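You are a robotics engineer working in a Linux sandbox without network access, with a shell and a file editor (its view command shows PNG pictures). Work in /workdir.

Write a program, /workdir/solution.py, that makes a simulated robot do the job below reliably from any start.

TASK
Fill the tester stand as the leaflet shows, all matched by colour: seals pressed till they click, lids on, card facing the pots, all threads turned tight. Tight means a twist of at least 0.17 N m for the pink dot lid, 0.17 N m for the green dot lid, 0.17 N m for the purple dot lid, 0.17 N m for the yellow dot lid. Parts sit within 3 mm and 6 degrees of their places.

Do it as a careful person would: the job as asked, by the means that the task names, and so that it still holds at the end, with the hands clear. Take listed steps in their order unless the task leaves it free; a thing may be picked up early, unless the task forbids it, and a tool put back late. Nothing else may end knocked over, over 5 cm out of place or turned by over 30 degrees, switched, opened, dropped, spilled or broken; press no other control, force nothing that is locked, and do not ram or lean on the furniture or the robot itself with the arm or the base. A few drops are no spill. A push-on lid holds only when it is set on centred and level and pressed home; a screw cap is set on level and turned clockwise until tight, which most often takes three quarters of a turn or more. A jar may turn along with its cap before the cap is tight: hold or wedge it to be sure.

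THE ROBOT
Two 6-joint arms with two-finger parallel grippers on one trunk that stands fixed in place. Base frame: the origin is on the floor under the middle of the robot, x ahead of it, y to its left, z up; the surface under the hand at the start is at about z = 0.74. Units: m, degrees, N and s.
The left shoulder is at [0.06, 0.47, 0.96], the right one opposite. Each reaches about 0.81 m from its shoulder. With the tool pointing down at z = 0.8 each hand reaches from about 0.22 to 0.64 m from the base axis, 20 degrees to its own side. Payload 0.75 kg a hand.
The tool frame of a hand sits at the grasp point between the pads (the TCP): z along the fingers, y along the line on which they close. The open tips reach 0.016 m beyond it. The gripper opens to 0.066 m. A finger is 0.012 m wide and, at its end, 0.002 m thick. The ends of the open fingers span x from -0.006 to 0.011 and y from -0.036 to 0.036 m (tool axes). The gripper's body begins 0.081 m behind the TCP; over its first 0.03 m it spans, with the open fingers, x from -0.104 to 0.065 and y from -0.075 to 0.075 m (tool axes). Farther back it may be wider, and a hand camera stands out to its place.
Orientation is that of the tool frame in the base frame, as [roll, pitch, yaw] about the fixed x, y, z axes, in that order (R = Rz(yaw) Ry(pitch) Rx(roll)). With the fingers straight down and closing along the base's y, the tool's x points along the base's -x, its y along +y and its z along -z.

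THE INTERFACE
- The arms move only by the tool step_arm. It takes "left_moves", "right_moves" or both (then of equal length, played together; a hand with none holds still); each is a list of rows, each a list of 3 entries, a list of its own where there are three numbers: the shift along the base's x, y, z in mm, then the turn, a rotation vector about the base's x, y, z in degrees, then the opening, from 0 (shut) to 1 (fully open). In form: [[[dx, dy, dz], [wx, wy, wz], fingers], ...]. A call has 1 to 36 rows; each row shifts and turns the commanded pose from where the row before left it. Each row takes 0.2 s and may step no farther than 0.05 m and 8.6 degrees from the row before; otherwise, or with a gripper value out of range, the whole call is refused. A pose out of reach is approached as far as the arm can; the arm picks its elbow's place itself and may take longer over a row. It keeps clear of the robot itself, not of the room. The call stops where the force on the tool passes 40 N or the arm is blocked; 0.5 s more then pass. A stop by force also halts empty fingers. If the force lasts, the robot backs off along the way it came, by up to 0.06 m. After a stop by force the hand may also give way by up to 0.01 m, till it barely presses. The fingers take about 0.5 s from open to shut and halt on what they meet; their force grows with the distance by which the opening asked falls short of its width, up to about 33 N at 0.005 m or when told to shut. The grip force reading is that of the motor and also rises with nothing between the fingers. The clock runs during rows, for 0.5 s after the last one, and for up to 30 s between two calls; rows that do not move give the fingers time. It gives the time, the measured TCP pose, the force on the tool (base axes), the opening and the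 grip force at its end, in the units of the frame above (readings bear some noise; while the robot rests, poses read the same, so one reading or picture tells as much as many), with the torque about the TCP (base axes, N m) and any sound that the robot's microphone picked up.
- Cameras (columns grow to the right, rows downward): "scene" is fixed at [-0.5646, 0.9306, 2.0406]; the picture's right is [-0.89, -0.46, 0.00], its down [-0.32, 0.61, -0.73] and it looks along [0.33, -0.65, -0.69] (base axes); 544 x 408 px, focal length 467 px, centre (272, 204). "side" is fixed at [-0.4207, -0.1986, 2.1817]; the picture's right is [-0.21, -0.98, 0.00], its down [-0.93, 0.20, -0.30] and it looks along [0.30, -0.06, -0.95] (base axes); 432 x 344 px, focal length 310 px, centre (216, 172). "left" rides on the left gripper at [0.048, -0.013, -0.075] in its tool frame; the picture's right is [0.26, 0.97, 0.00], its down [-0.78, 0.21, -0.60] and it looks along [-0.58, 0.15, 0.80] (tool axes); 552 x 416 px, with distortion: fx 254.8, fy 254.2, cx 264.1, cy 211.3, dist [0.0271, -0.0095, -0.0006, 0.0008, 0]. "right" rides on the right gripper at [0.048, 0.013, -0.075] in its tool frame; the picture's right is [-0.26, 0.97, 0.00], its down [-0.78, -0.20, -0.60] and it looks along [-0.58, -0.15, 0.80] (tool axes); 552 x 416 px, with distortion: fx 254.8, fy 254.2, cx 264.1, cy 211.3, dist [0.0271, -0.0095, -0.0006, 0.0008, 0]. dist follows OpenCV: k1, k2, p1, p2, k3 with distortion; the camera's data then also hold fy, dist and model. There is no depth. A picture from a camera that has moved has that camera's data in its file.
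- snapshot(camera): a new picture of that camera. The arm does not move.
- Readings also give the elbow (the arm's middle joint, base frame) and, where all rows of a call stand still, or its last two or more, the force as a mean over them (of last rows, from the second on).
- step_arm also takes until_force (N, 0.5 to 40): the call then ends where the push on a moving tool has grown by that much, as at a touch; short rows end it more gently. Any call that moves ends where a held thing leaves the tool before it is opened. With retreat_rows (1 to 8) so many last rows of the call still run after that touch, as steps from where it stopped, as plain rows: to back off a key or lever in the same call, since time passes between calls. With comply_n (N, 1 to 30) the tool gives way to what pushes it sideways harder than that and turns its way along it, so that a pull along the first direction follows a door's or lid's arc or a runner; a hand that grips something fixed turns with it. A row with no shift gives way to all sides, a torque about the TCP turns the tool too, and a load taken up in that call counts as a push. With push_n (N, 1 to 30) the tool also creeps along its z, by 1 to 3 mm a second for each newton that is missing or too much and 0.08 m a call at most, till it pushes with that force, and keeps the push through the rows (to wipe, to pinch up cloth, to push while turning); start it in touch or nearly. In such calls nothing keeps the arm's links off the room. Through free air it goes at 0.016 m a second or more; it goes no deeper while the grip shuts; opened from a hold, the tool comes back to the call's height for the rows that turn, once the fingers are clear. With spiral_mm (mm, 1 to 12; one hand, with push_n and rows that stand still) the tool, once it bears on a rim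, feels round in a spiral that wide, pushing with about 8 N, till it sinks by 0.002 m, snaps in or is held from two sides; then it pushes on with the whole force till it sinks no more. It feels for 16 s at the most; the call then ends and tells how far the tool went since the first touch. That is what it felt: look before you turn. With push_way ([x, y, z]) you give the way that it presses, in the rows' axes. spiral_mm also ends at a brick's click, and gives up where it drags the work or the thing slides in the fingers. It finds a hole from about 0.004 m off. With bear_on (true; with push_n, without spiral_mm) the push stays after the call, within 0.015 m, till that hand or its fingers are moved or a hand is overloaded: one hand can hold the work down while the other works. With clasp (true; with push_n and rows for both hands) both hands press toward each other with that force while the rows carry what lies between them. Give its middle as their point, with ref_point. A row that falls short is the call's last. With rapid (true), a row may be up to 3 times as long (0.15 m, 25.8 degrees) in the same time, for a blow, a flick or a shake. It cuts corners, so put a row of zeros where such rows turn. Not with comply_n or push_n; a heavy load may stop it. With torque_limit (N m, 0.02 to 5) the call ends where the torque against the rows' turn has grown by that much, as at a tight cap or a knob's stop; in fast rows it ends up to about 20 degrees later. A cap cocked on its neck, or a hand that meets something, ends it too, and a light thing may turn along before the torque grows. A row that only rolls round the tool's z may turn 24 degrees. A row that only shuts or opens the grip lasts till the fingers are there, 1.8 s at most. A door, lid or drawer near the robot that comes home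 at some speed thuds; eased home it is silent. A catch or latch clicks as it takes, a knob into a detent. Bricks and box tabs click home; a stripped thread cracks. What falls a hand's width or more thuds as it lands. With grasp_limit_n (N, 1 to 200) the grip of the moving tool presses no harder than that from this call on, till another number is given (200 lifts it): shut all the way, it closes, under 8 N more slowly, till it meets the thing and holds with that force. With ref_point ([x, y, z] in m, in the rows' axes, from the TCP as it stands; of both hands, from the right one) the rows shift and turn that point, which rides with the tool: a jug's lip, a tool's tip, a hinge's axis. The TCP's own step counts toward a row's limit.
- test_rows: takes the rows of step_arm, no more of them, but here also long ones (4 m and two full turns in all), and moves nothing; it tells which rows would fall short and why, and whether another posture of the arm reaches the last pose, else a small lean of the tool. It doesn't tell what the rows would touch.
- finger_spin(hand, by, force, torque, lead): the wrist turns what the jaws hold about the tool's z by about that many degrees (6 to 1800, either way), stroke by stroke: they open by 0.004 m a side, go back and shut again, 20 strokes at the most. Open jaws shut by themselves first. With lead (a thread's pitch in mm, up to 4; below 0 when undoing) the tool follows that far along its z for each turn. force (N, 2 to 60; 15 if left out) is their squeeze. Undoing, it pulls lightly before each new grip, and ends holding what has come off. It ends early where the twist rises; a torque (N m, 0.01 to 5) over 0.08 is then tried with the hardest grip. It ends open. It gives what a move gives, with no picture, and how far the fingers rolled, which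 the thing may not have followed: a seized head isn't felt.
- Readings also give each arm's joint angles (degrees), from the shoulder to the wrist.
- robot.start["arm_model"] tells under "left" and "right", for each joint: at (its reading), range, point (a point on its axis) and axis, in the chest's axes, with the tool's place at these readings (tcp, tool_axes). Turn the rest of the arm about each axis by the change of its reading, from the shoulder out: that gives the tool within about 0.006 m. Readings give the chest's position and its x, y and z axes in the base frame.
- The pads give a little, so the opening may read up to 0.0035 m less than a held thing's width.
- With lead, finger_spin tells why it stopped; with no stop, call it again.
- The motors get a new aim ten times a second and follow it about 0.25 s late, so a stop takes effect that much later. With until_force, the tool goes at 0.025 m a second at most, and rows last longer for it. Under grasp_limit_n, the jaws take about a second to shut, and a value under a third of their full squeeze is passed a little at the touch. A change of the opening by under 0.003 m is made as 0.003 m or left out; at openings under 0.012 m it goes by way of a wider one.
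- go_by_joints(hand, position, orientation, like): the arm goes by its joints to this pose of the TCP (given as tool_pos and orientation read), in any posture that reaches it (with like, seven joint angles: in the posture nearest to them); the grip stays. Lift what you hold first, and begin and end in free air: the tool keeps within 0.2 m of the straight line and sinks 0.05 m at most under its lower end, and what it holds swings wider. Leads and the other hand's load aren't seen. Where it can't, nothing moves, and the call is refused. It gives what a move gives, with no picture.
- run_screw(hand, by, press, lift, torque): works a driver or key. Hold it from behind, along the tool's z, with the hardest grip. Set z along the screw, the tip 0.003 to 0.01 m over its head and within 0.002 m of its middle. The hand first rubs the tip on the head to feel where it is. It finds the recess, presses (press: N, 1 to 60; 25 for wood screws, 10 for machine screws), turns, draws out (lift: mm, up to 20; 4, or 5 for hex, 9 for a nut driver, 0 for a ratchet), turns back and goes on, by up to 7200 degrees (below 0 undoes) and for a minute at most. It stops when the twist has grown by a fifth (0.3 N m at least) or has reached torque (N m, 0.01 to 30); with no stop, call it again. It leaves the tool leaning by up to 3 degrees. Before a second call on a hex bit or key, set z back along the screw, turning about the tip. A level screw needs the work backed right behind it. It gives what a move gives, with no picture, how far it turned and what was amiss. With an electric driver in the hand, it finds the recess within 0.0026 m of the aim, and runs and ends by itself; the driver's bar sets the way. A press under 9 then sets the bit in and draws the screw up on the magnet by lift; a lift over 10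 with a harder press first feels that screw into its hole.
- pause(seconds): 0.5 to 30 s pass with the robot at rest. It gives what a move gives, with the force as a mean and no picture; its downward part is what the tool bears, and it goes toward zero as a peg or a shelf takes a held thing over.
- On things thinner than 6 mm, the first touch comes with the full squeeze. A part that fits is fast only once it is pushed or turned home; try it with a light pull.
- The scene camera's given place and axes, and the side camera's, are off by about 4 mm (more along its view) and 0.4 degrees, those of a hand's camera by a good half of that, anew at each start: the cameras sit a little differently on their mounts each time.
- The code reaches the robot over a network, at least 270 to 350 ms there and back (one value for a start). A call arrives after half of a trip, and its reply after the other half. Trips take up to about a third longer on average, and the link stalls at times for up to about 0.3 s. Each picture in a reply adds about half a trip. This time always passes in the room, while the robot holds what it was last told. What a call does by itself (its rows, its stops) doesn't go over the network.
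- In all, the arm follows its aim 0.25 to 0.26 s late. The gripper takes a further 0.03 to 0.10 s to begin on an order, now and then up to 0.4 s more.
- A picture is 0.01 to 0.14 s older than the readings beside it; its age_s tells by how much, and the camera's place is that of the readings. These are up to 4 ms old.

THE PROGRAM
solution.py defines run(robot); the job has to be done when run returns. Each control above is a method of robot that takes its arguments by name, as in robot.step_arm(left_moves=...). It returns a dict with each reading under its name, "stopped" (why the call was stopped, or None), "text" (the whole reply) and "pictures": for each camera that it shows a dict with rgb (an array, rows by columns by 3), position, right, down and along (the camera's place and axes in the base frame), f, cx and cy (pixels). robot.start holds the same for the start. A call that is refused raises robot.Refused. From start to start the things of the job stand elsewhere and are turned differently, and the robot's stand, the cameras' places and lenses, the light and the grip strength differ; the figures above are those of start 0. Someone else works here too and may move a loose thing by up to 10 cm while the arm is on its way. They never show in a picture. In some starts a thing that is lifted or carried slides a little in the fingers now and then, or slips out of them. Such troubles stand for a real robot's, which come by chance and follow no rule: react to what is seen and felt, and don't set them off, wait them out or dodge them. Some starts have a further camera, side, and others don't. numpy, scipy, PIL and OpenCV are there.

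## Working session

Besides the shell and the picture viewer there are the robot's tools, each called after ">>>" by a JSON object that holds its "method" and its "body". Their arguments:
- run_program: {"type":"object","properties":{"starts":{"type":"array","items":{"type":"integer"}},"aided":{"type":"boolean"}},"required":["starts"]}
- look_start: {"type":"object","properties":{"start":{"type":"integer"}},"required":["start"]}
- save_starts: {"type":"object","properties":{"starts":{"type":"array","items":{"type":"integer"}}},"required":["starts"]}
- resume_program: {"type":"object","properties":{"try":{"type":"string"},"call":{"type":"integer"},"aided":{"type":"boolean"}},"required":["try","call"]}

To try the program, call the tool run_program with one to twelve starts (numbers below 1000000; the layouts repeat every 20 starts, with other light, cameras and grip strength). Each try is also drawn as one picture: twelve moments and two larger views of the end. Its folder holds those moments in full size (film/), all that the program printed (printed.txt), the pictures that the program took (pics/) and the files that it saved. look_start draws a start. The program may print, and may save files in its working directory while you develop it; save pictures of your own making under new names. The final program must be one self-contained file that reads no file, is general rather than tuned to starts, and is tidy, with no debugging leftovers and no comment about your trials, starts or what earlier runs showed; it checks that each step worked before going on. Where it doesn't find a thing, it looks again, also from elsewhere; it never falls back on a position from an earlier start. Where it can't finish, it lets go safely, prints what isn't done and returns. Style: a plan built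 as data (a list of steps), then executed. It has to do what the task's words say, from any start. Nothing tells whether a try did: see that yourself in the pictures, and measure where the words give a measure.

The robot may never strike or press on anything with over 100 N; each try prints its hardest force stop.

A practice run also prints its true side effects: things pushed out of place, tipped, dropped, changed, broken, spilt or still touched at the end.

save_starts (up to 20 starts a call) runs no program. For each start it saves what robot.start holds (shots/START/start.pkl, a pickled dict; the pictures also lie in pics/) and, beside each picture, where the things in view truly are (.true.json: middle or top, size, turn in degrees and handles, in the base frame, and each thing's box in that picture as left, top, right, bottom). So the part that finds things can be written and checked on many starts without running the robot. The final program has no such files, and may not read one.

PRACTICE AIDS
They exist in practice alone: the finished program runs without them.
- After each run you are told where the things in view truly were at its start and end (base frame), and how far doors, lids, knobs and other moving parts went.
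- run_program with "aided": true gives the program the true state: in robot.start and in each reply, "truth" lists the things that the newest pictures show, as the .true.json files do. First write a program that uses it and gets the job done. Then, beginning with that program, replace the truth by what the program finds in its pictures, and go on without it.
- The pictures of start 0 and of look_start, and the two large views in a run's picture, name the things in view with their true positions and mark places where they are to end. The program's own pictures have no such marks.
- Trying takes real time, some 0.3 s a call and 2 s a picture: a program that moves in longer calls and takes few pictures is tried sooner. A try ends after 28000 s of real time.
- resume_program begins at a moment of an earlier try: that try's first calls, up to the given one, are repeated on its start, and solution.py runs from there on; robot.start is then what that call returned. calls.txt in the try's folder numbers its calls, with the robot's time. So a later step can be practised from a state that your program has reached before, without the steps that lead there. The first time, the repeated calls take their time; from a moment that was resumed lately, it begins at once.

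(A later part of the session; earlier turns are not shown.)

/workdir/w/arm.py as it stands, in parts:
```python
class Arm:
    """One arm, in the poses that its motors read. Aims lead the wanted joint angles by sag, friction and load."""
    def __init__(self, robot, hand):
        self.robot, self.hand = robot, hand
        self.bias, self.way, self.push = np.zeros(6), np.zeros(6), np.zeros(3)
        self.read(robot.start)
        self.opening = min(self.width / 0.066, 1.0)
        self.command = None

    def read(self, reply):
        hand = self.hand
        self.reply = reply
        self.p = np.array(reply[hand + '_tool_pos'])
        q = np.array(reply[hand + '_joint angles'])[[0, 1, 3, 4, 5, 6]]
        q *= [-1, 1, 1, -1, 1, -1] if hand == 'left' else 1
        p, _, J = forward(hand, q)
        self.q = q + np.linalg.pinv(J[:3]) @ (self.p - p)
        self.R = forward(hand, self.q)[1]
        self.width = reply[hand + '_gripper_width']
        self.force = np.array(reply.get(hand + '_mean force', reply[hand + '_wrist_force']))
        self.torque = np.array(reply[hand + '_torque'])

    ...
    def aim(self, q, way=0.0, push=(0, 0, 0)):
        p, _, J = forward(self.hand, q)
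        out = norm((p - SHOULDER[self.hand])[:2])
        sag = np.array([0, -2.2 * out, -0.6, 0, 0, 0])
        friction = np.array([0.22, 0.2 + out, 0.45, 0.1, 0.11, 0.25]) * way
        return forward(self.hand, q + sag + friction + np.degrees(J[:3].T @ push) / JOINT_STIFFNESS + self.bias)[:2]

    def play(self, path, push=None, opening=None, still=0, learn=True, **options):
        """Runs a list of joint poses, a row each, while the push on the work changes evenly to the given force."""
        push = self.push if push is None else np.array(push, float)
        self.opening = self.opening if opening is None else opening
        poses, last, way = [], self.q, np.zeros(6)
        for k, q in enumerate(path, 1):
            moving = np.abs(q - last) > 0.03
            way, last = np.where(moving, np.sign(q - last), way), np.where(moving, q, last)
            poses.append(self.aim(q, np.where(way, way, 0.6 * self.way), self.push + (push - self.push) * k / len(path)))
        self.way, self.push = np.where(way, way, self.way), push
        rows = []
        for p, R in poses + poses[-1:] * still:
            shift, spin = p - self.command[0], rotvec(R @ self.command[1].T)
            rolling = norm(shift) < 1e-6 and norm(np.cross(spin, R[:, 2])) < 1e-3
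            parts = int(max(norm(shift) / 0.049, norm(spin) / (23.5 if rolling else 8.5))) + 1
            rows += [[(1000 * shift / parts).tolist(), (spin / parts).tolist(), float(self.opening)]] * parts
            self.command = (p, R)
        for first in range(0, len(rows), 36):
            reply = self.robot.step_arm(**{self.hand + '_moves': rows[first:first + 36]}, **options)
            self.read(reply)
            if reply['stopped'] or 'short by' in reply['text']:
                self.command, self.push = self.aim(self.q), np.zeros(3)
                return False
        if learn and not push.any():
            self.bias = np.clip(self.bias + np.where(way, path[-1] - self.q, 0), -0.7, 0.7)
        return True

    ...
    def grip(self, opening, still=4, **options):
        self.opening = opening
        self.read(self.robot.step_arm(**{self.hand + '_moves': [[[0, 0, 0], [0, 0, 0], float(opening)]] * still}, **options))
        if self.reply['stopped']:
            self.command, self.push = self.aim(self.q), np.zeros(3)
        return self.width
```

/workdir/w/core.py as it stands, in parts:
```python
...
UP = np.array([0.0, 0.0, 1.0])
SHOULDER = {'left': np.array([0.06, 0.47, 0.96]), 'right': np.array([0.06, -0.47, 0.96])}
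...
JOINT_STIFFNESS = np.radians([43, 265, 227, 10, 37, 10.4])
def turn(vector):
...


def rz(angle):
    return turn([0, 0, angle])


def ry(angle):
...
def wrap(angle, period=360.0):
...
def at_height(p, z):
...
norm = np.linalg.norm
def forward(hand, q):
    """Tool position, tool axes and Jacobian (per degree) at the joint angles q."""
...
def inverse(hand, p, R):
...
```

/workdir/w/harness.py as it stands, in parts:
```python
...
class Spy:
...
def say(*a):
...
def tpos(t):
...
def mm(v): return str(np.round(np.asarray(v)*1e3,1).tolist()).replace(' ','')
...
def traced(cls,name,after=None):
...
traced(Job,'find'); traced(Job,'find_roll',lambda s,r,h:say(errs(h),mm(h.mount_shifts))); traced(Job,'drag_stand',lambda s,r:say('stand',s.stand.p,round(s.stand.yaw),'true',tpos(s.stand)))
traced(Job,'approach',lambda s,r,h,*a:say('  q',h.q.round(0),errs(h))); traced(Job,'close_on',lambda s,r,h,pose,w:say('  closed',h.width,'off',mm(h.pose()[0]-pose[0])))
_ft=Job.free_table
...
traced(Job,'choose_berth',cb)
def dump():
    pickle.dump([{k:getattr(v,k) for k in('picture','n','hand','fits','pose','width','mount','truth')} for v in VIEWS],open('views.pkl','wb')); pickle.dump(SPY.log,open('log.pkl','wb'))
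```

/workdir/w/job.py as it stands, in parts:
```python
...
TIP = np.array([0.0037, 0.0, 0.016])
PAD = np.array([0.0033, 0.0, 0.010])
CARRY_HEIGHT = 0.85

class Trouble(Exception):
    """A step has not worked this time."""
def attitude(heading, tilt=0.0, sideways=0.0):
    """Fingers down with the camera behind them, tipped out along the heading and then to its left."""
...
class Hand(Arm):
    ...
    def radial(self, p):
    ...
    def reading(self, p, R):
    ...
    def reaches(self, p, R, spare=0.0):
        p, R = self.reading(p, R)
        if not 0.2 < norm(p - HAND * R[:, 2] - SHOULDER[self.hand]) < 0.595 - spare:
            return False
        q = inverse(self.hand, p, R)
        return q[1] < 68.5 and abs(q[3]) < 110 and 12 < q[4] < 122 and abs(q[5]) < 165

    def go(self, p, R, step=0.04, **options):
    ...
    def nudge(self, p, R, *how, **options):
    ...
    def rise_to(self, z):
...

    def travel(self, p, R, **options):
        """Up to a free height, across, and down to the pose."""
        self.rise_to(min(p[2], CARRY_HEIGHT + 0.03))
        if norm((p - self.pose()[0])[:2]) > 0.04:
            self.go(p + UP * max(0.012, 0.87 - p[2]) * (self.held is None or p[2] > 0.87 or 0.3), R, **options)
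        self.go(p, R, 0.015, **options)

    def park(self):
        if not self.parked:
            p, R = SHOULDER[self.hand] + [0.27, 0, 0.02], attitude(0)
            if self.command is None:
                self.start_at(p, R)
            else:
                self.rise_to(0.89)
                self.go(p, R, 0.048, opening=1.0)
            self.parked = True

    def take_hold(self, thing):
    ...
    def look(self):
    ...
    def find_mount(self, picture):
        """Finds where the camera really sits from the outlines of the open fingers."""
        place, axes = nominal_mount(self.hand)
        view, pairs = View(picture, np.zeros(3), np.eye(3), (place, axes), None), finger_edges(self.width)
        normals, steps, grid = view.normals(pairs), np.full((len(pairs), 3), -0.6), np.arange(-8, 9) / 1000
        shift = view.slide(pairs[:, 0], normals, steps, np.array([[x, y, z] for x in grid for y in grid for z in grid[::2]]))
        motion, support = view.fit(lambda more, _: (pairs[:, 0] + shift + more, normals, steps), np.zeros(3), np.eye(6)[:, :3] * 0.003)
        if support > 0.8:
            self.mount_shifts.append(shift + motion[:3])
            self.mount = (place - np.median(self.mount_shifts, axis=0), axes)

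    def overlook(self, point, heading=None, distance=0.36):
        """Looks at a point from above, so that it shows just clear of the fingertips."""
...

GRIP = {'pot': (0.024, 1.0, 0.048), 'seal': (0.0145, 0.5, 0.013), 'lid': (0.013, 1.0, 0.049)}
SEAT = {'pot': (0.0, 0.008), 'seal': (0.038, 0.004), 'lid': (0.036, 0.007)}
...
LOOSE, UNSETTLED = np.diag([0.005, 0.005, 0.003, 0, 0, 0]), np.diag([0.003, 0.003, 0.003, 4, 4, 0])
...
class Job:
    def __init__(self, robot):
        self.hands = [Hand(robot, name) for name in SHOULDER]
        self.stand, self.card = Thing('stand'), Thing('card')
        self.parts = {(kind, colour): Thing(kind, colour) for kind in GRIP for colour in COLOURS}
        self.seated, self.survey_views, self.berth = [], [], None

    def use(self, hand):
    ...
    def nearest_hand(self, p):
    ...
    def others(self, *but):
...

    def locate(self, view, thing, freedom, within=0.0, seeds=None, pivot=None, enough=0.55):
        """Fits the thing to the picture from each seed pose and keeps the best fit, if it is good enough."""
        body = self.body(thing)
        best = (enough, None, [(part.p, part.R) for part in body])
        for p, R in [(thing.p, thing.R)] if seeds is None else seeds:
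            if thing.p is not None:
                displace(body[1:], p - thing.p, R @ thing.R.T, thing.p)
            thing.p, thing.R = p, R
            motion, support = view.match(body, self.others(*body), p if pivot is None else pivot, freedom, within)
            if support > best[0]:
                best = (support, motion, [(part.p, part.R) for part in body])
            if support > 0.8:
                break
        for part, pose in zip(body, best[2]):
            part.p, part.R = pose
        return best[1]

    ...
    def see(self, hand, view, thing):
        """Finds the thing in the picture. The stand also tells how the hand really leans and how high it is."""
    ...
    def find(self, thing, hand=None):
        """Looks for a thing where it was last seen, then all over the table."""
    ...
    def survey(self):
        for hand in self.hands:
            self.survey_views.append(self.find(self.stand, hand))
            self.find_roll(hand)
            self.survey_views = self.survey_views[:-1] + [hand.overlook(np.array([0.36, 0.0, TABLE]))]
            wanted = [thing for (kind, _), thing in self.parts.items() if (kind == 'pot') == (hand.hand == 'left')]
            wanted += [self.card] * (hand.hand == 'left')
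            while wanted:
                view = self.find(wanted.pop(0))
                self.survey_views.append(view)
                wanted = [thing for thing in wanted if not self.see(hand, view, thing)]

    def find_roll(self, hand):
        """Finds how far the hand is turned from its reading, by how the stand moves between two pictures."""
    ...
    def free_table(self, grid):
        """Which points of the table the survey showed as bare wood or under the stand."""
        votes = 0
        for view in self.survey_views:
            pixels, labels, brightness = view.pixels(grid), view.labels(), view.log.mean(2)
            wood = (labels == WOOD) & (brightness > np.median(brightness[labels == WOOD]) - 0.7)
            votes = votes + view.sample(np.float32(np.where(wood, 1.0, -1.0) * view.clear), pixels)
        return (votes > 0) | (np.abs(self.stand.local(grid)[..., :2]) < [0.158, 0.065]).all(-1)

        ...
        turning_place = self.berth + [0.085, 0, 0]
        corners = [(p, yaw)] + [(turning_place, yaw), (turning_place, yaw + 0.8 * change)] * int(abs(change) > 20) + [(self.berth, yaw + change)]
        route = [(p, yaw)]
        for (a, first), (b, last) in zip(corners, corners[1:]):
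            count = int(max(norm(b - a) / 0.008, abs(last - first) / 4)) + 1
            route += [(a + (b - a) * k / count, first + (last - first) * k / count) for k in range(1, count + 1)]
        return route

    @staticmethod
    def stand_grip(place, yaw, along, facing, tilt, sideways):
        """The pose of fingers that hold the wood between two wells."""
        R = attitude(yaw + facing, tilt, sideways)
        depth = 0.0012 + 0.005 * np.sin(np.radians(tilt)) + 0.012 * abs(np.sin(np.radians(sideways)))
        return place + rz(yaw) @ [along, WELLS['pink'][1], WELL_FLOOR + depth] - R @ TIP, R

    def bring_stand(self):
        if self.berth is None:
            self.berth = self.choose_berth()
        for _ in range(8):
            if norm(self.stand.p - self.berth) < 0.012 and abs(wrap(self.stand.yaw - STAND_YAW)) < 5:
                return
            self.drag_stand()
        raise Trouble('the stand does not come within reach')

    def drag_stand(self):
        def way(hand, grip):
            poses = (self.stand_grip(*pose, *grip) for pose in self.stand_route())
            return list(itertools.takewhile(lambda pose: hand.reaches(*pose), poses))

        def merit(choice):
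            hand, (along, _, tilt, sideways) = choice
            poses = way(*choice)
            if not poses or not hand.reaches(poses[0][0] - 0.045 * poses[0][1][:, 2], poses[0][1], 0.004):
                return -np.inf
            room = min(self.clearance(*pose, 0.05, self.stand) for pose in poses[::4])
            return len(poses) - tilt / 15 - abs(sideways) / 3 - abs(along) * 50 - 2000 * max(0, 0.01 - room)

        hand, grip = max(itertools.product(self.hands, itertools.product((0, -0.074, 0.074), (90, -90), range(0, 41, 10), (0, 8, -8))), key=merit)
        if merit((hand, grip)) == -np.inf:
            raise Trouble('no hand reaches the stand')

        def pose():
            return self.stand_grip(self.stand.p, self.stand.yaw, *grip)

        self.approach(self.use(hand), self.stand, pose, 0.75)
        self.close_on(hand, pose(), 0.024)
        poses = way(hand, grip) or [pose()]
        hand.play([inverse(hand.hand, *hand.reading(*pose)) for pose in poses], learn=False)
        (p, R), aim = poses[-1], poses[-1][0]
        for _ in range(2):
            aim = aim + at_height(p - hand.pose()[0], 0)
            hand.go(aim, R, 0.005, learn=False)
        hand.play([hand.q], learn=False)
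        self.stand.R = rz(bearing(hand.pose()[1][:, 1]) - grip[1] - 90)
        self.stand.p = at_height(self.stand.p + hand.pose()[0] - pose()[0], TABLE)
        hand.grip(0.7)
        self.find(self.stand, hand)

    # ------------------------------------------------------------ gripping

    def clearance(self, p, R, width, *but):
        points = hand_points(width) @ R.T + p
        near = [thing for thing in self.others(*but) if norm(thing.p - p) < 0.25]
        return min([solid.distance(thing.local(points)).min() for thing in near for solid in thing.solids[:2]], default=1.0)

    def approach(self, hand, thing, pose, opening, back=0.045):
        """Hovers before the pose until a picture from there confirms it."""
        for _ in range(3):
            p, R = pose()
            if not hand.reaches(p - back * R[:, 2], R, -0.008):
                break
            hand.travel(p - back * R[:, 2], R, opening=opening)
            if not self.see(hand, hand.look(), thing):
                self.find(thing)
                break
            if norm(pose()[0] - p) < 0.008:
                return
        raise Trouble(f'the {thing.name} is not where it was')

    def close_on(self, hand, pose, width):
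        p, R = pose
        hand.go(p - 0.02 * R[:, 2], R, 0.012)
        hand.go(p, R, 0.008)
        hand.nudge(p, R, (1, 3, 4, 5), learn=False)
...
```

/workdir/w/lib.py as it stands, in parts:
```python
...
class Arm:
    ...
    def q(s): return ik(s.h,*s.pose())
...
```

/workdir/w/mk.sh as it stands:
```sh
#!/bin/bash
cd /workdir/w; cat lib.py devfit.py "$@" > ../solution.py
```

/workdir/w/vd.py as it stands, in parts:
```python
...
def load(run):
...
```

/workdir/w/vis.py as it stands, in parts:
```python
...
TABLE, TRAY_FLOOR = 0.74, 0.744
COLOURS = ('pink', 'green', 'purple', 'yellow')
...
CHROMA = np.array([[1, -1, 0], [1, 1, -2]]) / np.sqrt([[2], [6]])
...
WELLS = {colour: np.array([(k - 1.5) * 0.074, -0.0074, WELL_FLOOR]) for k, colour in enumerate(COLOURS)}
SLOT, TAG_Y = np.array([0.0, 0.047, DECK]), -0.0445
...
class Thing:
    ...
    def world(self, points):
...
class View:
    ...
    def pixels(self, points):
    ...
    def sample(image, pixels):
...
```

```bash
cd /workdir/w; python - <<'E'
s=open('arm.py').read()
s=s.replace("self.bias, self.way, self.push = np.zeros(6), np.zeros(6), np.zeros(3)","self.bias, self.way, self.push = np.zeros((2, 6)), np.zeros(6), np.zeros(3)\n        self.sounds = ''")
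s=s.replace("        return forward(self.hand, q + sag + friction + np.degrees(J[:3].T @ push) / JOINT_STIFFNESS + self.bias)[:2]",
"        bias = (self.bias[0] * (1 - way) + self.bias[1] * (1 + way)) / 2\n        return forward(self.hand, q + sag + friction + bias + np.degrees(J[:3].T @ push) / JOINT_STIFFNESS)[:2]")
s=s.replace("self.bias = np.clip(self.bias + np.where(way, path[-1] - self.q, 0), -0.7, 0.7)","self.bias = np.clip(self.bias + 0.8 * (way == [[-1], [1]]) * (path[-1] - self.q), -0.7, 0.7)")
s=s.replace("        self.force = np.array(reply.get(hand + '_mean force', reply[hand + '_wrist_force']))\n","        self.sounds += reply.get('heard') or ''\n")
s=s.replace("        self.reply = reply\n","        self.stopped = reply.get('stopped')\n").replace("if self.reply['stopped']:","if self.stopped:")
open('arm.py','w').write(s)

s=open('job.py').read()
s=s.replace("CARRY_HEIGHT = 0.85","CARRY_HEIGHT, FREE_HEIGHT = 0.85, 0.875")
s=s.replace("and 12 < q[4] < 122","and 20 < q[4] < 122")
a=s.index("    def travel("); b=s.index("    def park(")
s=s[:a]+'''    def travel(self, p, R, **options):
        """Up to a free height, across, and down to the pose."""
        if norm((p - self.pose()[0])[:2]) > 0.03:
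            height = max(p[2] + 0.01, CARRY_HEIGHT if self.held else FREE_HEIGHT)
            self.rise_to(height)
            self.go(at_height(p, height), R, **options)
        self.go(p, R, 0.012, **options)

    def settle(self, p, R, way):
        """Arrives slowly along the way, which leaves the joints on a known side of their friction."""
        self.go(p - 0.012 * way, R, 0.012)
        self.go(p, R, 0.006)
        self.nudge(p, R)

'''+s[b:]
s=s.replace("self.rise_to(0.89)","self.rise_to(FREE_HEIGHT)")
s=s.replace('''            self.survey_views.append(self.find(self.stand, hand))
            self.find_roll(hand)
            self.survey_views = self.survey_views[:-1] + [hand.overlook(np.array([0.36, 0.0, TABLE]))]
''','''            self.find(self.stand, hand)
            self.find_roll(hand)
            self.survey_views.append(hand.overlook(np.array([0.33, SHOULDER[hand.hand][1] / 6, TABLE]), 0, 0.4))
''')
a=s.index("            pixels, labels, brightness"); b=s.index("        return (votes > 0)")
s=s[:a]+'''            warmth, brightness = view.log @ CHROMA[1], view.log.mean(2)
            bright = (view.clear > 0) & (brightness > np.percentile(brightness[view.clear > 0], 75) - 0.55)
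            wood = bright & (np.abs(warmth - np.percentile(warmth[bright], 60) - 0.02) < 0.12)
            votes = votes + view.sample(np.float32(np.where(wood, 1.0, -0.9) * view.clear), view.pixels(grid))
'''+s[b:]
s=s.replace("        depth = 0.0012 + 0.005","        depth = 0.005")
s=s.replace("return len(poses) - tilt / 15","return len(poses) - (tilt / 12) ** 2")
a=s.index("        self.close_on(hand, pose(), 0.024)"); b=s.index("    # ------------------------------------------------------------ gripping")
s=s[:a]+'''        hand.settle(*pose(), pose()[1][:, 2])
        hand.go(*pose(), push=(0, 0, -4))
        self.close(hand, 0.0235)
        poses = way(hand, grip) or [pose()]
        p, R = aim = poses[-1]
        if hand.play([inverse(hand.hand, *hand.reading(*pose)) for pose in poses]):
            hand.go(p + 0.7 * at_height(p - hand.pose()[0], 0), R, 0.005)
        hand.play([hand.q], push=(0, 0, 0), learn=False)
        self.stand.p = at_height(hand.pose()[0], TABLE)
        hand.grip(0.7)
        self.find(self.stand, hand)

'''.replace("p, R = aim = poses","p, R = poses")+s[b:]
a=s.index("    def close_on(")
s=s[:a]+'''    @staticmethod
    def close(hand, width):
        if abs(hand.grip(0.0) - width) > 0.004:
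            raise Trouble('the fingers closed on the wrong width')

    def grasp(self, hand, thing, pose, opening, width):
        self.approach(self.use(hand), thing, pose, opening)
        hand.settle(*pose(), pose()[1][:, 2])
        self.close(hand, width)
        p, R = hand.pose()
        upright = thing.R[:, 2] - R[:, 1] * (R[:, 1] @ thing.R[:, 2])
        sideways = R[:, 1] * np.sign(R[:, 1] @ thing.R[:, 1] + 1e-9)
        thing.R = np.c_[np.cross(sideways, upright / norm(upright)), sideways, upright / norm(upright)]
        thing.p = thing.p - R[:, 1] * (R[:, 1] @ (thing.p - p))
        hand.take_hold(thing)

    def see_held(self, hand, view):
        """Finds how the held thing sits in the fingers, where it may have slid."""
        thing, (p, R) = hand.held, hand.pose()
        if hand.width < 0.5 * GRIP[thing.kind][2]:
            hand.held = None
            raise Trouble(f'the {thing.name} slipped out')
        freedom = np.kron(np.eye(2), R) * [0.002, 0.0004, 0.002, 0.5, 2.5, 0]
        seeds = [(thing.p - UP * down + R[:, 0] * along, thing.R) for down in (0, 0.004, 0.008) for along in (0, -0.004, 0.004)]
        if self.locate(view, thing, freedom, seeds=seeds, pivot=p + R @ PAD, enough=0.5, ample=0.6) is not None:
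            hand.take_hold(thing)

    def sight(self, hand):
        """Looks at the stand with a thing in the hand."""
        view = hand.look()
        seen = self.see(hand, view, self.stand)
        self.see_held(hand, view)
        return seen

    def let_go(self, hand, opening):
        hand.play([hand.q], push=(0, 0, 0), learn=False)
        hand.held = None
        hand.grip(opening)

    # ------------------------------------------------------------ pots, seals and lids

    def seat_of(self, thing):
        return self.stand.world(WELLS[thing.colour] + UP * SEAT[thing.kind][0])

    def choose_grasp(self, thing):
        """The hand, the tilt and the two headings with which a round thing is taken and set down."""
        height, opening, _ = GRIP[thing.kind]
        own = [self.parts[kind, thing.colour] for kind in GRIP]

        def best(hand, tilt, base, preferred, *ignored):
            options = [(np.inf, 0)]
            for heading in hand.radial(base) + np.arange(-80, 81, 10):
                R = attitude(heading, tilt)
                p = base + UP * height - R @ PAD
                if hand.reaches(p, R, 0.004) and hand.reaches(at_height(p, CARRY_HEIGHT), R, 0.004):
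                    room = self.clearance(p, R, 0.066 * opening, *ignored)
                    options.append((abs(wrap(heading - preferred)) / 40 + 1000 * max(0, 0.003 - room), heading))
            return min(options)

        choices = []
        for hand, tilt in itertools.product(self.hands, range(0, 46, 3)):
            put = best(hand, tilt, self.seat_of(thing), self.stand.yaw + 90, *own)
            take = best(hand, tilt, thing.p, hand.radial(thing.p), thing) if put[0] < np.inf else put
            choices.append((tilt / 6 + take[0] + put[0], hand, tilt, take[1], put[1]))
        cost, *choice = min(choices, key=lambda choice: choice[0])
        if cost == np.inf:
            raise Trouble(f'no hand reaches both the {thing.name} and its place')
        return choice

    def set_on(self, kind, colour):
        thing = self.parts[kind, colour]
        height, opening, width = GRIP[kind]
        hand, tilt, take, put = self.choose_grasp(thing)
        R = attitude(take, tilt)
        self.grasp(hand, thing, lambda: (thing.world(UP * height) - R @ PAD, R), opening, width)
        hand.rise_to(hand.pose()[0][2] + 0.02)
        self.see_held(hand, hand.look())

        def pose(above):
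            R = attitude(put, tilt)
            R = turn(np.degrees(np.cross(R @ hand.hold[1][:, 2], UP))) @ R
            return self.seat_of(thing) + UP * above - R @ hand.hold[0], R

        hand.travel(*pose(CARRY_HEIGHT - 0.01 - pose(0)[0][2]))
        if not self.sight(hand):
            raise Trouble('the stand is not where it was')
        entry = SEAT[kind][1] + 0.004
        hand.go(*pose(entry + 0.008), 0.012)
        hand.go(*pose(entry), 0.006)
        for _ in range(3):
            self.sight(hand)
            miss = norm((pose(0)[0] - hand.pose()[0])[:2])
            hand.nudge(*pose(entry))
            if miss < 0.0015:
                break
        hand.nudge(*pose(0), (1, 3, 4, 5), 4, push=(0, 0, -2))
        for radius in (0.002, 0.004):
            if hand.pose()[0][2] - pose(0)[0][2] > 0.003:
                self.wiggle(hand, *pose(0), radius)
        self.let_go(hand, min(opening, 0.93))
        hand.go(hand.pose()[0] + UP * 0.045, hand.pose()[1], 0.015)
        self.check_seat(hand, thing)

    @staticmethod
    def wiggle(hand, p, R, radius):
        circle = [p + rz(angle) @ [radius, 0, 0] for angle in range(0, 360, 45)] + [p]
        hand.play([inverse(hand.hand, *hand.reading(point, R)) for point in circle], push=(0, 0, -3))

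    def check_seat(self, hand, thing):
        """Looks whether a thing sits on its seat; if so, it rides on the stand from then on."""
        thing.p, thing.R = self.seat_of(thing), np.eye(3)
        self.seated.append(thing)
        view = hand.look()
        seen = self.see(hand, view, self.stand)
        self.seated.remove(thing)
        seat = thing.p
        seeds = [(seat + UP * up, thing.R) for up in (0, 0.004, 0.008)]
        if not seen or self.locate(view, thing, UNSETTLED, 0.008, seeds, enough=0.45, ample=0.6) is None:
            self.find(thing)
        if norm((thing.p - seat)[:2]) > 0.003 or thing.p[2] - seat[2] > 0.004:
            raise Trouble(f'the {thing.name} does not sit right')
        thing.p, thing.R = seat, np.eye(3)
        self.seated.append(thing)

    def bear_on(self, thing, height, opening):
        """Sets the tips of the parted fingers on top of a seated thing. Returns the hand."""
        hand = self.use(self.nearest_hand(thing.p))
        R = attitude(self.stand.yaw + 90)

        def pose():
            return thing.p + UP * (height + 0.002) - R @ TIP, R

        self.approach(hand, self.stand, pose, opening, 0.035)
        hand.settle(*pose(), -UP)
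        hand.nudge(pose()[0] - UP * 0.002, R, (1, 3, 4, 5), 2, push=(0, 0, -8))
        return hand

    def press_seal(self, colour):
        seal = self.parts['seal', colour]
        hand = self.bear_on(seal, 0.0063, 0.35)
        hand.sounds, q = '', hand.q
        for force in (26, 34, 41, 47):
            if 'snap' in hand.sounds or not hand.play([q] * 3, push=(0, 0, -force)):
                break
        hand.play([hand.q] * 3, push=(0, 0, 0), learn=False)
        hand.rise_to(0.84)
        if 'snap' not in hand.sounds:
            raise Trouble(f'the {seal.name} did not click')
        seal.p = self.seat_of(seal) - UP * 0.002

    def screw_lid(self, colour):
        """Runs the lid down its thread, in two strokes of the wrist."""
        lid = self.parts['lid', colour]
        hand = self.use(self.nearest_hand(lid.p))

        def pose(heading=self.stand.yaw + 90):
            R = attitude(heading)
            return lid.p + UP * 0.011 - R @ [0.0005, 0, PAD[2]], R

        self.approach(hand, self.stand, pose, 0.93, 0.04)
        p, R = pose(hand.radial(lid.p) + 155)
        hand.roll_to(-155)
        hand.settle(p, R, -UP)
        for stroke in range(2):
            if stroke:
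                hand.roll_to(-155)
                hand.nudge(p, R)
            self.close(hand, GRIP['lid'][2])
            hand.play([hand.q] * 2, push=(0, 0, -8))
            hand.roll_to(155)
            self.let_go(hand, 0.93)
        hand.rise_to(0.84)
        hand.roll_to(0)
        lid.p = self.seat_of(lid) - UP * 0.004

    def tighten_lid(self, colour):
        """Twists the lid under a firm push, which wedges the pot in its well, till the twist is felt."""
        lid = self.parts['lid', colour]
        hand = self.bear_on(lid, 0.024, 0.55)
        twists = []
        for force in (36, 36, 36, 42, 46):
            if len(twists) >= 3 and min(twists[-2:]) > TIGHT or not hand.play([hand.q] * 3, push=(0, 0, -force)):
                break
            middle = hand.p + hand.R @ TIP
            hand.play([inverse(hand.hand, middle - rz(-5 * k) @ hand.R @ TIP, rz(-5 * k) @ hand.R) for k in range(1, 6)])
            twists.append(abs(hand.torque[2]))
        hand.play([hand.q] * 3, push=(0, 0, 0), learn=False)
        hand.rise_to(0.84)
        self.twists = twists
        if max(twists, default=0) < TIGHT:
            raise Trouble(f'the {lid.name} is not tight')

    # ------------------------------------------------------------ the card

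    def insert_card(self):
        card, hand = self.card, self.hands[0]
        height, opening, width = GRIP['card']
        pinch, corner = np.array([-0.045, 0, height]), np.array([-0.075, 0, 0])

        def grip(p, R, tilt):
            return p + R @ pinch - R @ attitude(0, tilt) @ PAD, R @ attitude(0, tilt)

        places = [(card.p + UP * 0.04, card.R), (self.stand.world(SLOT) + UP * 0.07, self.stand.R)]
        tilt = next((tilt for tilt in range(6, 37, 3) if all(hand.reaches(*grip(*place, tilt), 0.006) for place in places)), 36)
        self.use(hand).travel(*grip(card.p + [-0.05, 0, 0.06], card.R, tilt), opening=opening)
        self.grasp(hand, card, lambda: grip(card.p, card.R, tilt), opening, width)
        hand.go(hand.pose()[0] + card.R[:, 2] * 0.03, hand.pose()[1], 0.008)
        self.see_held(hand, hand.look())

        def pose(inside, above, slant):
            """The card's near corner so far inside the slot's end and above its floor, with the far corner raised."""
            R = self.stand.R @ ry(-slant)
            p = self.stand.world(SLOT + corner + [inside, 0, above]) - R @ corner
            return p - R @ hand.hold[1].T @ hand.hold[0], R @ hand.hold[1].T

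        hand.go(at_height(hand.pose()[0] + [-0.03, 0, 0], pose(0, 0.065, 0)[0][2]), hand.pose()[1], 0.02)
        hand.travel(*pose(0.007, 0.055, 3))
        if not self.sight(hand):
            raise Trouble('the stand is not where it was')
        hand.go(*pose(0.007, 0.023, 3), 0.012)
        hand.go(*pose(0.007, 0.013, 3), 0.006)
        for _ in range(3):
            self.sight(hand)
            miss = norm((pose(0.007, 0.013, 3)[0] - hand.pose()[0])[:2])
            hand.nudge(*pose(0.007, 0.013, 3))
            if miss < 0.001:
                break
        hand.nudge(*pose(0.007, 0.003, 3), (1, 3, 4, 5), 3)
        self.sight(hand)
        hand.nudge(*pose(-0.001, 0.003, 3), (1, 3, 4, 5), 3, learn=False)
        self.sight(hand)
        hand.go(*pose(-0.001, 0, 0), 0.002, push=(0, 0, -3))
        self.sight(hand)
        self.let_go(hand, opening)
        hand.go(hand.pose()[0] + UP * 0.04, hand.pose()[1], 0.01)
        self.find(self.stand, hand)
'''
s=s.replace("seeds=None, pivot=None, enough=0.55):","seeds=None, pivot=None, enough=0.55, ample=0.75):").replace("if support > 0.8:\n                break","if support > ample:\n                break")
s=s.replace("'lid': (0.013, 1.0, 0.049)}","'lid': (0.013, 1.0, 0.049), 'card': (0.088, 0.45, 0.002)}\nKINDS = ('pot', 'seal', 'lid')\nTIGHT = 0.25")
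s=s.replace("for kind in GRIP","for kind in KINDS")
s=s.replace("    def park(self):",'''    def roll_to(self, angle):
        """Rolls the wrist alone."""
        count = int(abs(angle - self.q[5]) / 22) + 1
        self.play([np.r_[self.q[:5], roll] for roll in np.linspace(self.q[5], angle, count + 1)[1:]], learn=False)

    def park(self):''')
open('job.py','w').write(s)

s=open('harness.py').read()
s=s.replace("; traced(Job,'close_on',lambda s,r,h,pose,w:say('  closed',h.width,'off',mm(h.pose()[0]-pose[0])))",'''
traced(Hand,'settle',lambda h,r,p,R,w:say('  settled off',mm(h.pose()[0]-p)))
traced(Job,'choose_grasp',lambda s,r,t:say('  grasp',r[0].hand,np.round(r[1:])))
traced(Job,'wiggle') if 0 else None
traced(Job,'see_held',lambda s,r,h,v:say('  held',mm(h.hold[0]),'w',h.width))
traced(Job,'let_go',lambda s,r,h,o:say('  z %.4f'%h.pose()[0][2]))
traced(Job,'tighten_lid',lambda s,r,c:say('  twists',np.round(s.twists,2)))
PLAYS=[]; _play=Arm.play
def play(a,path,*x,**k):
    q0,b0,w0=a.q,a.bias,a.way; r=_play(a,path,*x,**k); PLAYS.append(dict(n=SPY.n,hand=a.hand,q0=q0,want=path[-1],last=path[-2] if len(path)>1 else q0,rows=len(path),q=a.q,bias=b0,way0=w0,way=a.way,push=a.push,ok=r)); return r
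Arm.play=play
''')
s=s.replace("def dump():","def dump():\n    pickle.dump(PLAYS,open('plays.pkl','wb'))")
s+='''
def state(job):
    T={t.name:(t.p,t.R) for t in job.others()}
    H=[{k:(v.name if isinstance(v,Thing) else v) for k,v in h.__dict__.items() if k!='robot'} for h in job.hands]
    return dict(T=T,H=H,seated=[t.name for t in job.seated],berth=job.berth)
def restore(job,st):
    A={t.name:t for t in (job.stand,job.card,*job.parts.values())}
    for n,p in st['T'].items(): A[n].p,A[n].R=p
    for h,d in zip(job.hands,st['H']): h.__dict__.update(d); h.held=A.get(h.held)
    job.seated=[A[n] for n in st['seated']]; job.berth=st['berth']
def report(job):
    s=SPY.tr.get('tester stand'); o=[]
    for t in (*job.parts.values(),job.card):
        T=tpos(t)
        if T and t in job.seated or t is job.card:
            d=(T[0]-[*s['centre'][:2],.74])@rz(s['yaw'])-(SLOT if t is job.card else WELLS[t.colour]); o.append('%s%s t%d'%(t.name[:2]+t.kind[0],str(np.round(d*1e3).astype(int).tolist()).replace(' ',''),T[2]))
    return ' '.join(o)
'''
open('harness.py','w').write(s)
E
cat > e12.py <<'E'
def mkplan(colours=COLOURS):
    return ([('survey',),('bring_stand',)]+[('set_on','pot',c) for c in colours]+[s for c in colours for s in (('set_on','seal',c),('press_seal',c))]
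      +[s for c in colours for s in (('set_on','lid',c),('screw_lid',c),('tighten_lid',c))]+[('insert_card',)])
def run(robot):
    global SPY
    SPY=Spy(robot); job=Job(SPY); cfg={}; exec(open('/workdir/w/cfg.py').read(),cfg); first=0
    if cfg.get('resume') and robot.start['time_s']>1:
        run_,call=cfg['resume']; first,st=pickle.load(open(f'/workdir/runs/{run_}/states.pkl','rb'))[call]; restore(job,st); SPY.n=call; SPY.log=SPY.log*(call+1)
    states={}
    try:
        for k,step in list(enumerate(mkplan(cfg.get('colours',COLOURS))))[first:cfg.get('stop')]:
            states[SPY.n]=(k,state(job)); say('=====',k,*step)
            for attempt in range(2):
                try: getattr(job,step[0])(*step[1:]); break
                except Trouble as t:
                    say('TROUBLE',t); print(step,t)
                    for h in job.hands:
                        if not h.parked: job.let_go(h,max(h.opening,.6)); h.rise_to(FREE_HEIGHT)
            else: break
    except Exception: say(traceback.format_exc()); print(traceback.format_exc()[-200:])
    pickle.dump(states,open('states.pkl','wb')); dump(); say(report(job)) if SPY.tr else 0; print(SPY.n,report(job) if SPY.tr else '')
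E
echo "colours=('pink','yellow')" > cfg.py
echo 'cd /workdir/w; cat core.py arm.py vis.py job.py harness.py e12.py > ../solution.py; python -c "import sys; sys.path.insert(0,\"/workdir\"); import solution"; date' > mk.sh; sh mk.sh
```

```text
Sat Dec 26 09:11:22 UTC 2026
```

>>> {"method": "run_program", "body": {"starts": [10,17,1], "aided": true}}

```text
start 10: the program ran to its end; ended at 542 s after 340 calls; force stops 0; side effects: none; picture: runs/018_start10/film.png
truly, at the start (base frame, m): tester stand middle [0.427, 0.032, 0.754], turned -169.0 degrees; pink pot middle [0.384, 0.362, 0.765], turned -88.0 degrees; green pot middle [0.3, 0.359, 0.765], turned -88.0 degrees; purple pot middle [0.394, 0.289, 0.765], turned 165.0 degrees; yellow pot middle [0.303, 0.275, 0.765], turned -88.0 degrees; header card middle [0.459, 0.322, 0.794], turned -88.0 degrees; pink seal middle [0.485, -0.188, 0.752], turned 90.0 degrees; pink dot lid middle [0.347, -0.272, 0.756], turned 90.0 degrees; green seal middle [0.278, -0.188, 0.752], turned 90.0 degrees; green dot lid middle [0.485, -0.272, 0.756], turned 90.0 degrees; purple seal middle [0.416, -0.188, 0.752], turned 90.0 degrees; purple dot lid middle [0.278, -0.272, 0.756], turned 90.0 degrees; yellow seal middle [0.347, -0.188, 0.752], turned 90.0 degrees; yellow dot lid middle [0.416, -0.272, 0.756], turned 90.0 degrees; lid tray middle [0.382, -0.23, 0.745], turned -90.0 degrees; pot tray middle [0.369, 0.319, 0.75], turned -88.0 degrees
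truly, at the end (base frame, m): tester stand middle [0.248, 0.025, 0.754], turned -89.0 degrees; pink pot middle [0.237, 0.137, 0.773], turned 130.0 degrees; green pot middle [0.3, 0.359, 0.765], turned -88.0 degrees; purple pot middle [0.394, 0.289, 0.765], turned 165.0 degrees; yellow pot middle [0.243, -0.086, 0.773], turned 101.0 degrees; header card middle [0.459, 0.322, 0.794], turned -88.0 degrees; pink seal middle [0.237, 0.137, 0.796], turned -58.0 degrees; pink dot lid middle [0.237, 0.137, 0.796], turned 171.0 degrees; green seal middle [0.278, -0.188, 0.752], turned 90.0 degrees; green dot lid middle [0.485, -0.272, 0.756], turned 90.0 degrees; purple seal middle [0.416, -0.188, 0.752], turned 90.0 degrees; purple dot lid middle [0.278, -0.272, 0.756], turned 90.0 degrees; yellow seal middle [0.243, -0.086, 0.796], turned -158.0 degrees; yellow dot lid middle [0.243, -0.086, 0.796], turned 48.0 degrees; pot tray middle [0.369, 0.319, 0.75], turned -88.0 degrees; lid tray middle [0.382, -0.23, 0.745], turned -90.0 degrees
truly, parts that move: microwave door turns from 0 (shut) to 100 (open) degrees: 0 at the start, 0 to 0 on the way, 0 at the end
('bring_stand',) the stand is not where it was
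('set_on', 'lid', 'yellow') the yellow lid does not sit right
('insert_card',) the card is not where it was
('insert_card',) the card is not where it was
340 pip[-1,-2,0] t0 yep[0,0,0] t0 pis[-1,-2,36] t0 yes[0,0,36] t0 pil[-1,-2,32] t0 yel[0,0,32] t0 cac[-293,169,-16] t3

start 17: the program ran to its end; ended at 224 s after 148 calls; force stops 0; side effects: none; picture: runs/018_start17/film.png
truly, at the start (base frame, m): tester stand middle [0.602, 0.046, 0.754], turned -89.0 degrees; pink pot middle [0.537, 0.352, 0.765], turned -91.0 degrees; green pot middle [0.453, 0.354, 0.765], turned -91.0 degrees; purple pot middle [0.557, 0.264, 0.765], turned -136.0 degrees; yellow pot middle [0.452, 0.27, 0.765], turned -91.0 degrees; header card middle [0.61, 0.309, 0.794], turned -91.0 degrees; pink seal middle [0.637, -0.182, 0.752], turned 87.0 degrees; pink dot lid middle [0.495, -0.26, 0.756], turned 87.0 degrees; green seal middle [0.43, -0.173, 0.752], turned 87.0 degrees; green dot lid middle [0.633, -0.266, 0.756], turned 87.0 degrees; purple seal middle [0.568, -0.179, 0.752], turned 87.0 degrees; purple dot lid middle [0.426, -0.257, 0.756], turned 87.0 degrees; yellow seal middle [0.499, -0.176, 0.752], turned 87.0 degrees; yellow dot lid middle [0.564, -0.263, 0.756], turned 87.0 degrees; lid tray middle [0.531, -0.22, 0.745], turned -93.0 degrees
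truly, at the end (base frame, m): tester stand middle [0.392, 0.047, 0.754], turned -90.0 degrees; pink pot middle [0.385, 0.158, 0.773], turned -87.0 degrees; green pot middle [0.453, 0.354, 0.765], turned -91.0 degrees; purple pot middle [0.557, 0.264, 0.765], turned -136.0 degrees; yellow pot middle [0.384, -0.065, 0.773], turned -91.0 degrees; header card middle [0.61, 0.309, 0.794], turned -91.0 degrees; pink seal middle [0.385, 0.158, 0.796], turned 123.0 degrees; pink dot lid middle [0.495, -0.26, 0.756], turned 87.0 degrees; green seal middle [0.43, -0.173, 0.752], turned 87.0 degrees; green dot lid middle [0.633, -0.266, 0.756], turned 87.0 degrees; purple seal middle [0.568, -0.179, 0.752], turned 87.0 degrees; purple dot lid middle [0.426, -0.257, 0.756], turned 87.0 degrees; yellow seal middle [0.499, -0.176, 0.752], turned 87.0 degrees; yellow dot lid middle [0.564, -0.263, 0.756], turned 87.0 degrees; lid tray middle [0.531, -0.22, 0.745], turned -93.0 degrees; pot tray middle [0.521, 0.31, 0.75], turned -91.0 degrees
truly, parts that move: microwave door turns from 0 (shut) to 100 (open) degrees: 0 at the start, 0 to 0 on the way, 0 at the end
('set_on', 'seal', 'yellow') the yellow seal is not where it was
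('set_on', 'seal', 'yellow') the yellow seal is not where it was
148 pip[0,0,0] t0 yep[1,-1,0] t0 pis[0,0,36] t0 cac[-262,171,-16] t3

start 1: the program ran to its end; ended at 557 s after 335 calls; force stops 0; side effects: none; picture: runs/018_start1/film.png
truly, at the start (base frame, m): tester stand middle [0.526, 0.051, 0.754], turned 74.0 degrees; pink pot middle [0.438, 0.367, 0.765], turned -90.0 degrees; green pot middle [0.354, 0.367, 0.765], turned -90.0 degrees; purple pot middle [0.438, 0.283, 0.765], turned -90.0 degrees; yellow pot middle [0.354, 0.283, 0.765], turned -90.0 degrees; header card middle [0.511, 0.325, 0.794], turned -90.0 degrees; pink seal middle [0.538, -0.196, 0.752], turned 95.0 degrees; pink dot lid middle [0.407, -0.29, 0.756], turned 95.0 degrees; green seal middle [0.332, -0.212, 0.752], turned 95.0 degrees; green dot lid middle [0.545, -0.28, 0.756], turned 95.0 degrees; purple seal middle [0.469, -0.201, 0.752], turned 95.0 degrees; purple dot lid middle [0.338, -0.296, 0.756], turned 95.0 degrees; yellow seal middle [0.401, -0.207, 0.752], turned 95.0 degrees; yellow dot lid middle [0.476, -0.285, 0.756], turned 95.0 degrees; lid tray middle [0.438, -0.246, 0.745], turned -85.0 degrees; pot tray middle [0.422, 0.325, 0.75], turned -90.0 degrees
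truly, at the end (base frame, m): tester stand middle [0.285, -0.001, 0.754], turned -87.0 degrees; pink pot middle [0.272, 0.109, 0.773], turned -120.0 degrees; green pot middle [0.352, 0.367, 0.765], turned -90.0 degrees; purple pot middle [0.436, 0.283, 0.765], turned -90.0 degrees; yellow pot middle [0.284, -0.113, 0.773], turned 89.0 degrees; header card middle [0.508, 0.322, 0.794], turned -90.0 degrees; pink seal middle [0.272, 0.109, 0.796], turned 61.0 degrees; pink dot lid middle [0.272, 0.109, 0.796], turned -101.0 degrees; green seal middle [0.332, -0.212, 0.752], turned 95.0 degrees; green dot lid middle [0.545, -0.28, 0.756], turned 95.0 degrees; purple seal middle [0.469, -0.201, 0.752], turned 95.0 degrees; purple dot lid middle [0.338, -0.296, 0.756], turned 95.0 degrees; yellow seal middle [0.284, -0.113, 0.796], turned -104.0 degrees; yellow dot lid middle [0.284, -0.113, 0.796], turned 100.0 degrees; pot tray middle [0.42, 0.325, 0.75], turned -90.0 degrees; lid tray middle [0.438, -0.246, 0.745], turned -85.0 degrees
truly, parts that move: microwave door turns from 0 (shut) to 100 (open) degrees: 0 at the start, 0 to 0 on the way, 0 at the end
('set_on', 'lid', 'pink') the pink lid does not sit right
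('insert_card',) the card slipped out
('insert_card',) the card is not where it was
335 pip[0,0,0] t0 yep[1,1,0] t0 pis[0,0,36] t0 yes[1,1,36] t0 pil[0,0,32] t0 yel[1,1,32] t0 cac[-311,193,-16] t6
```

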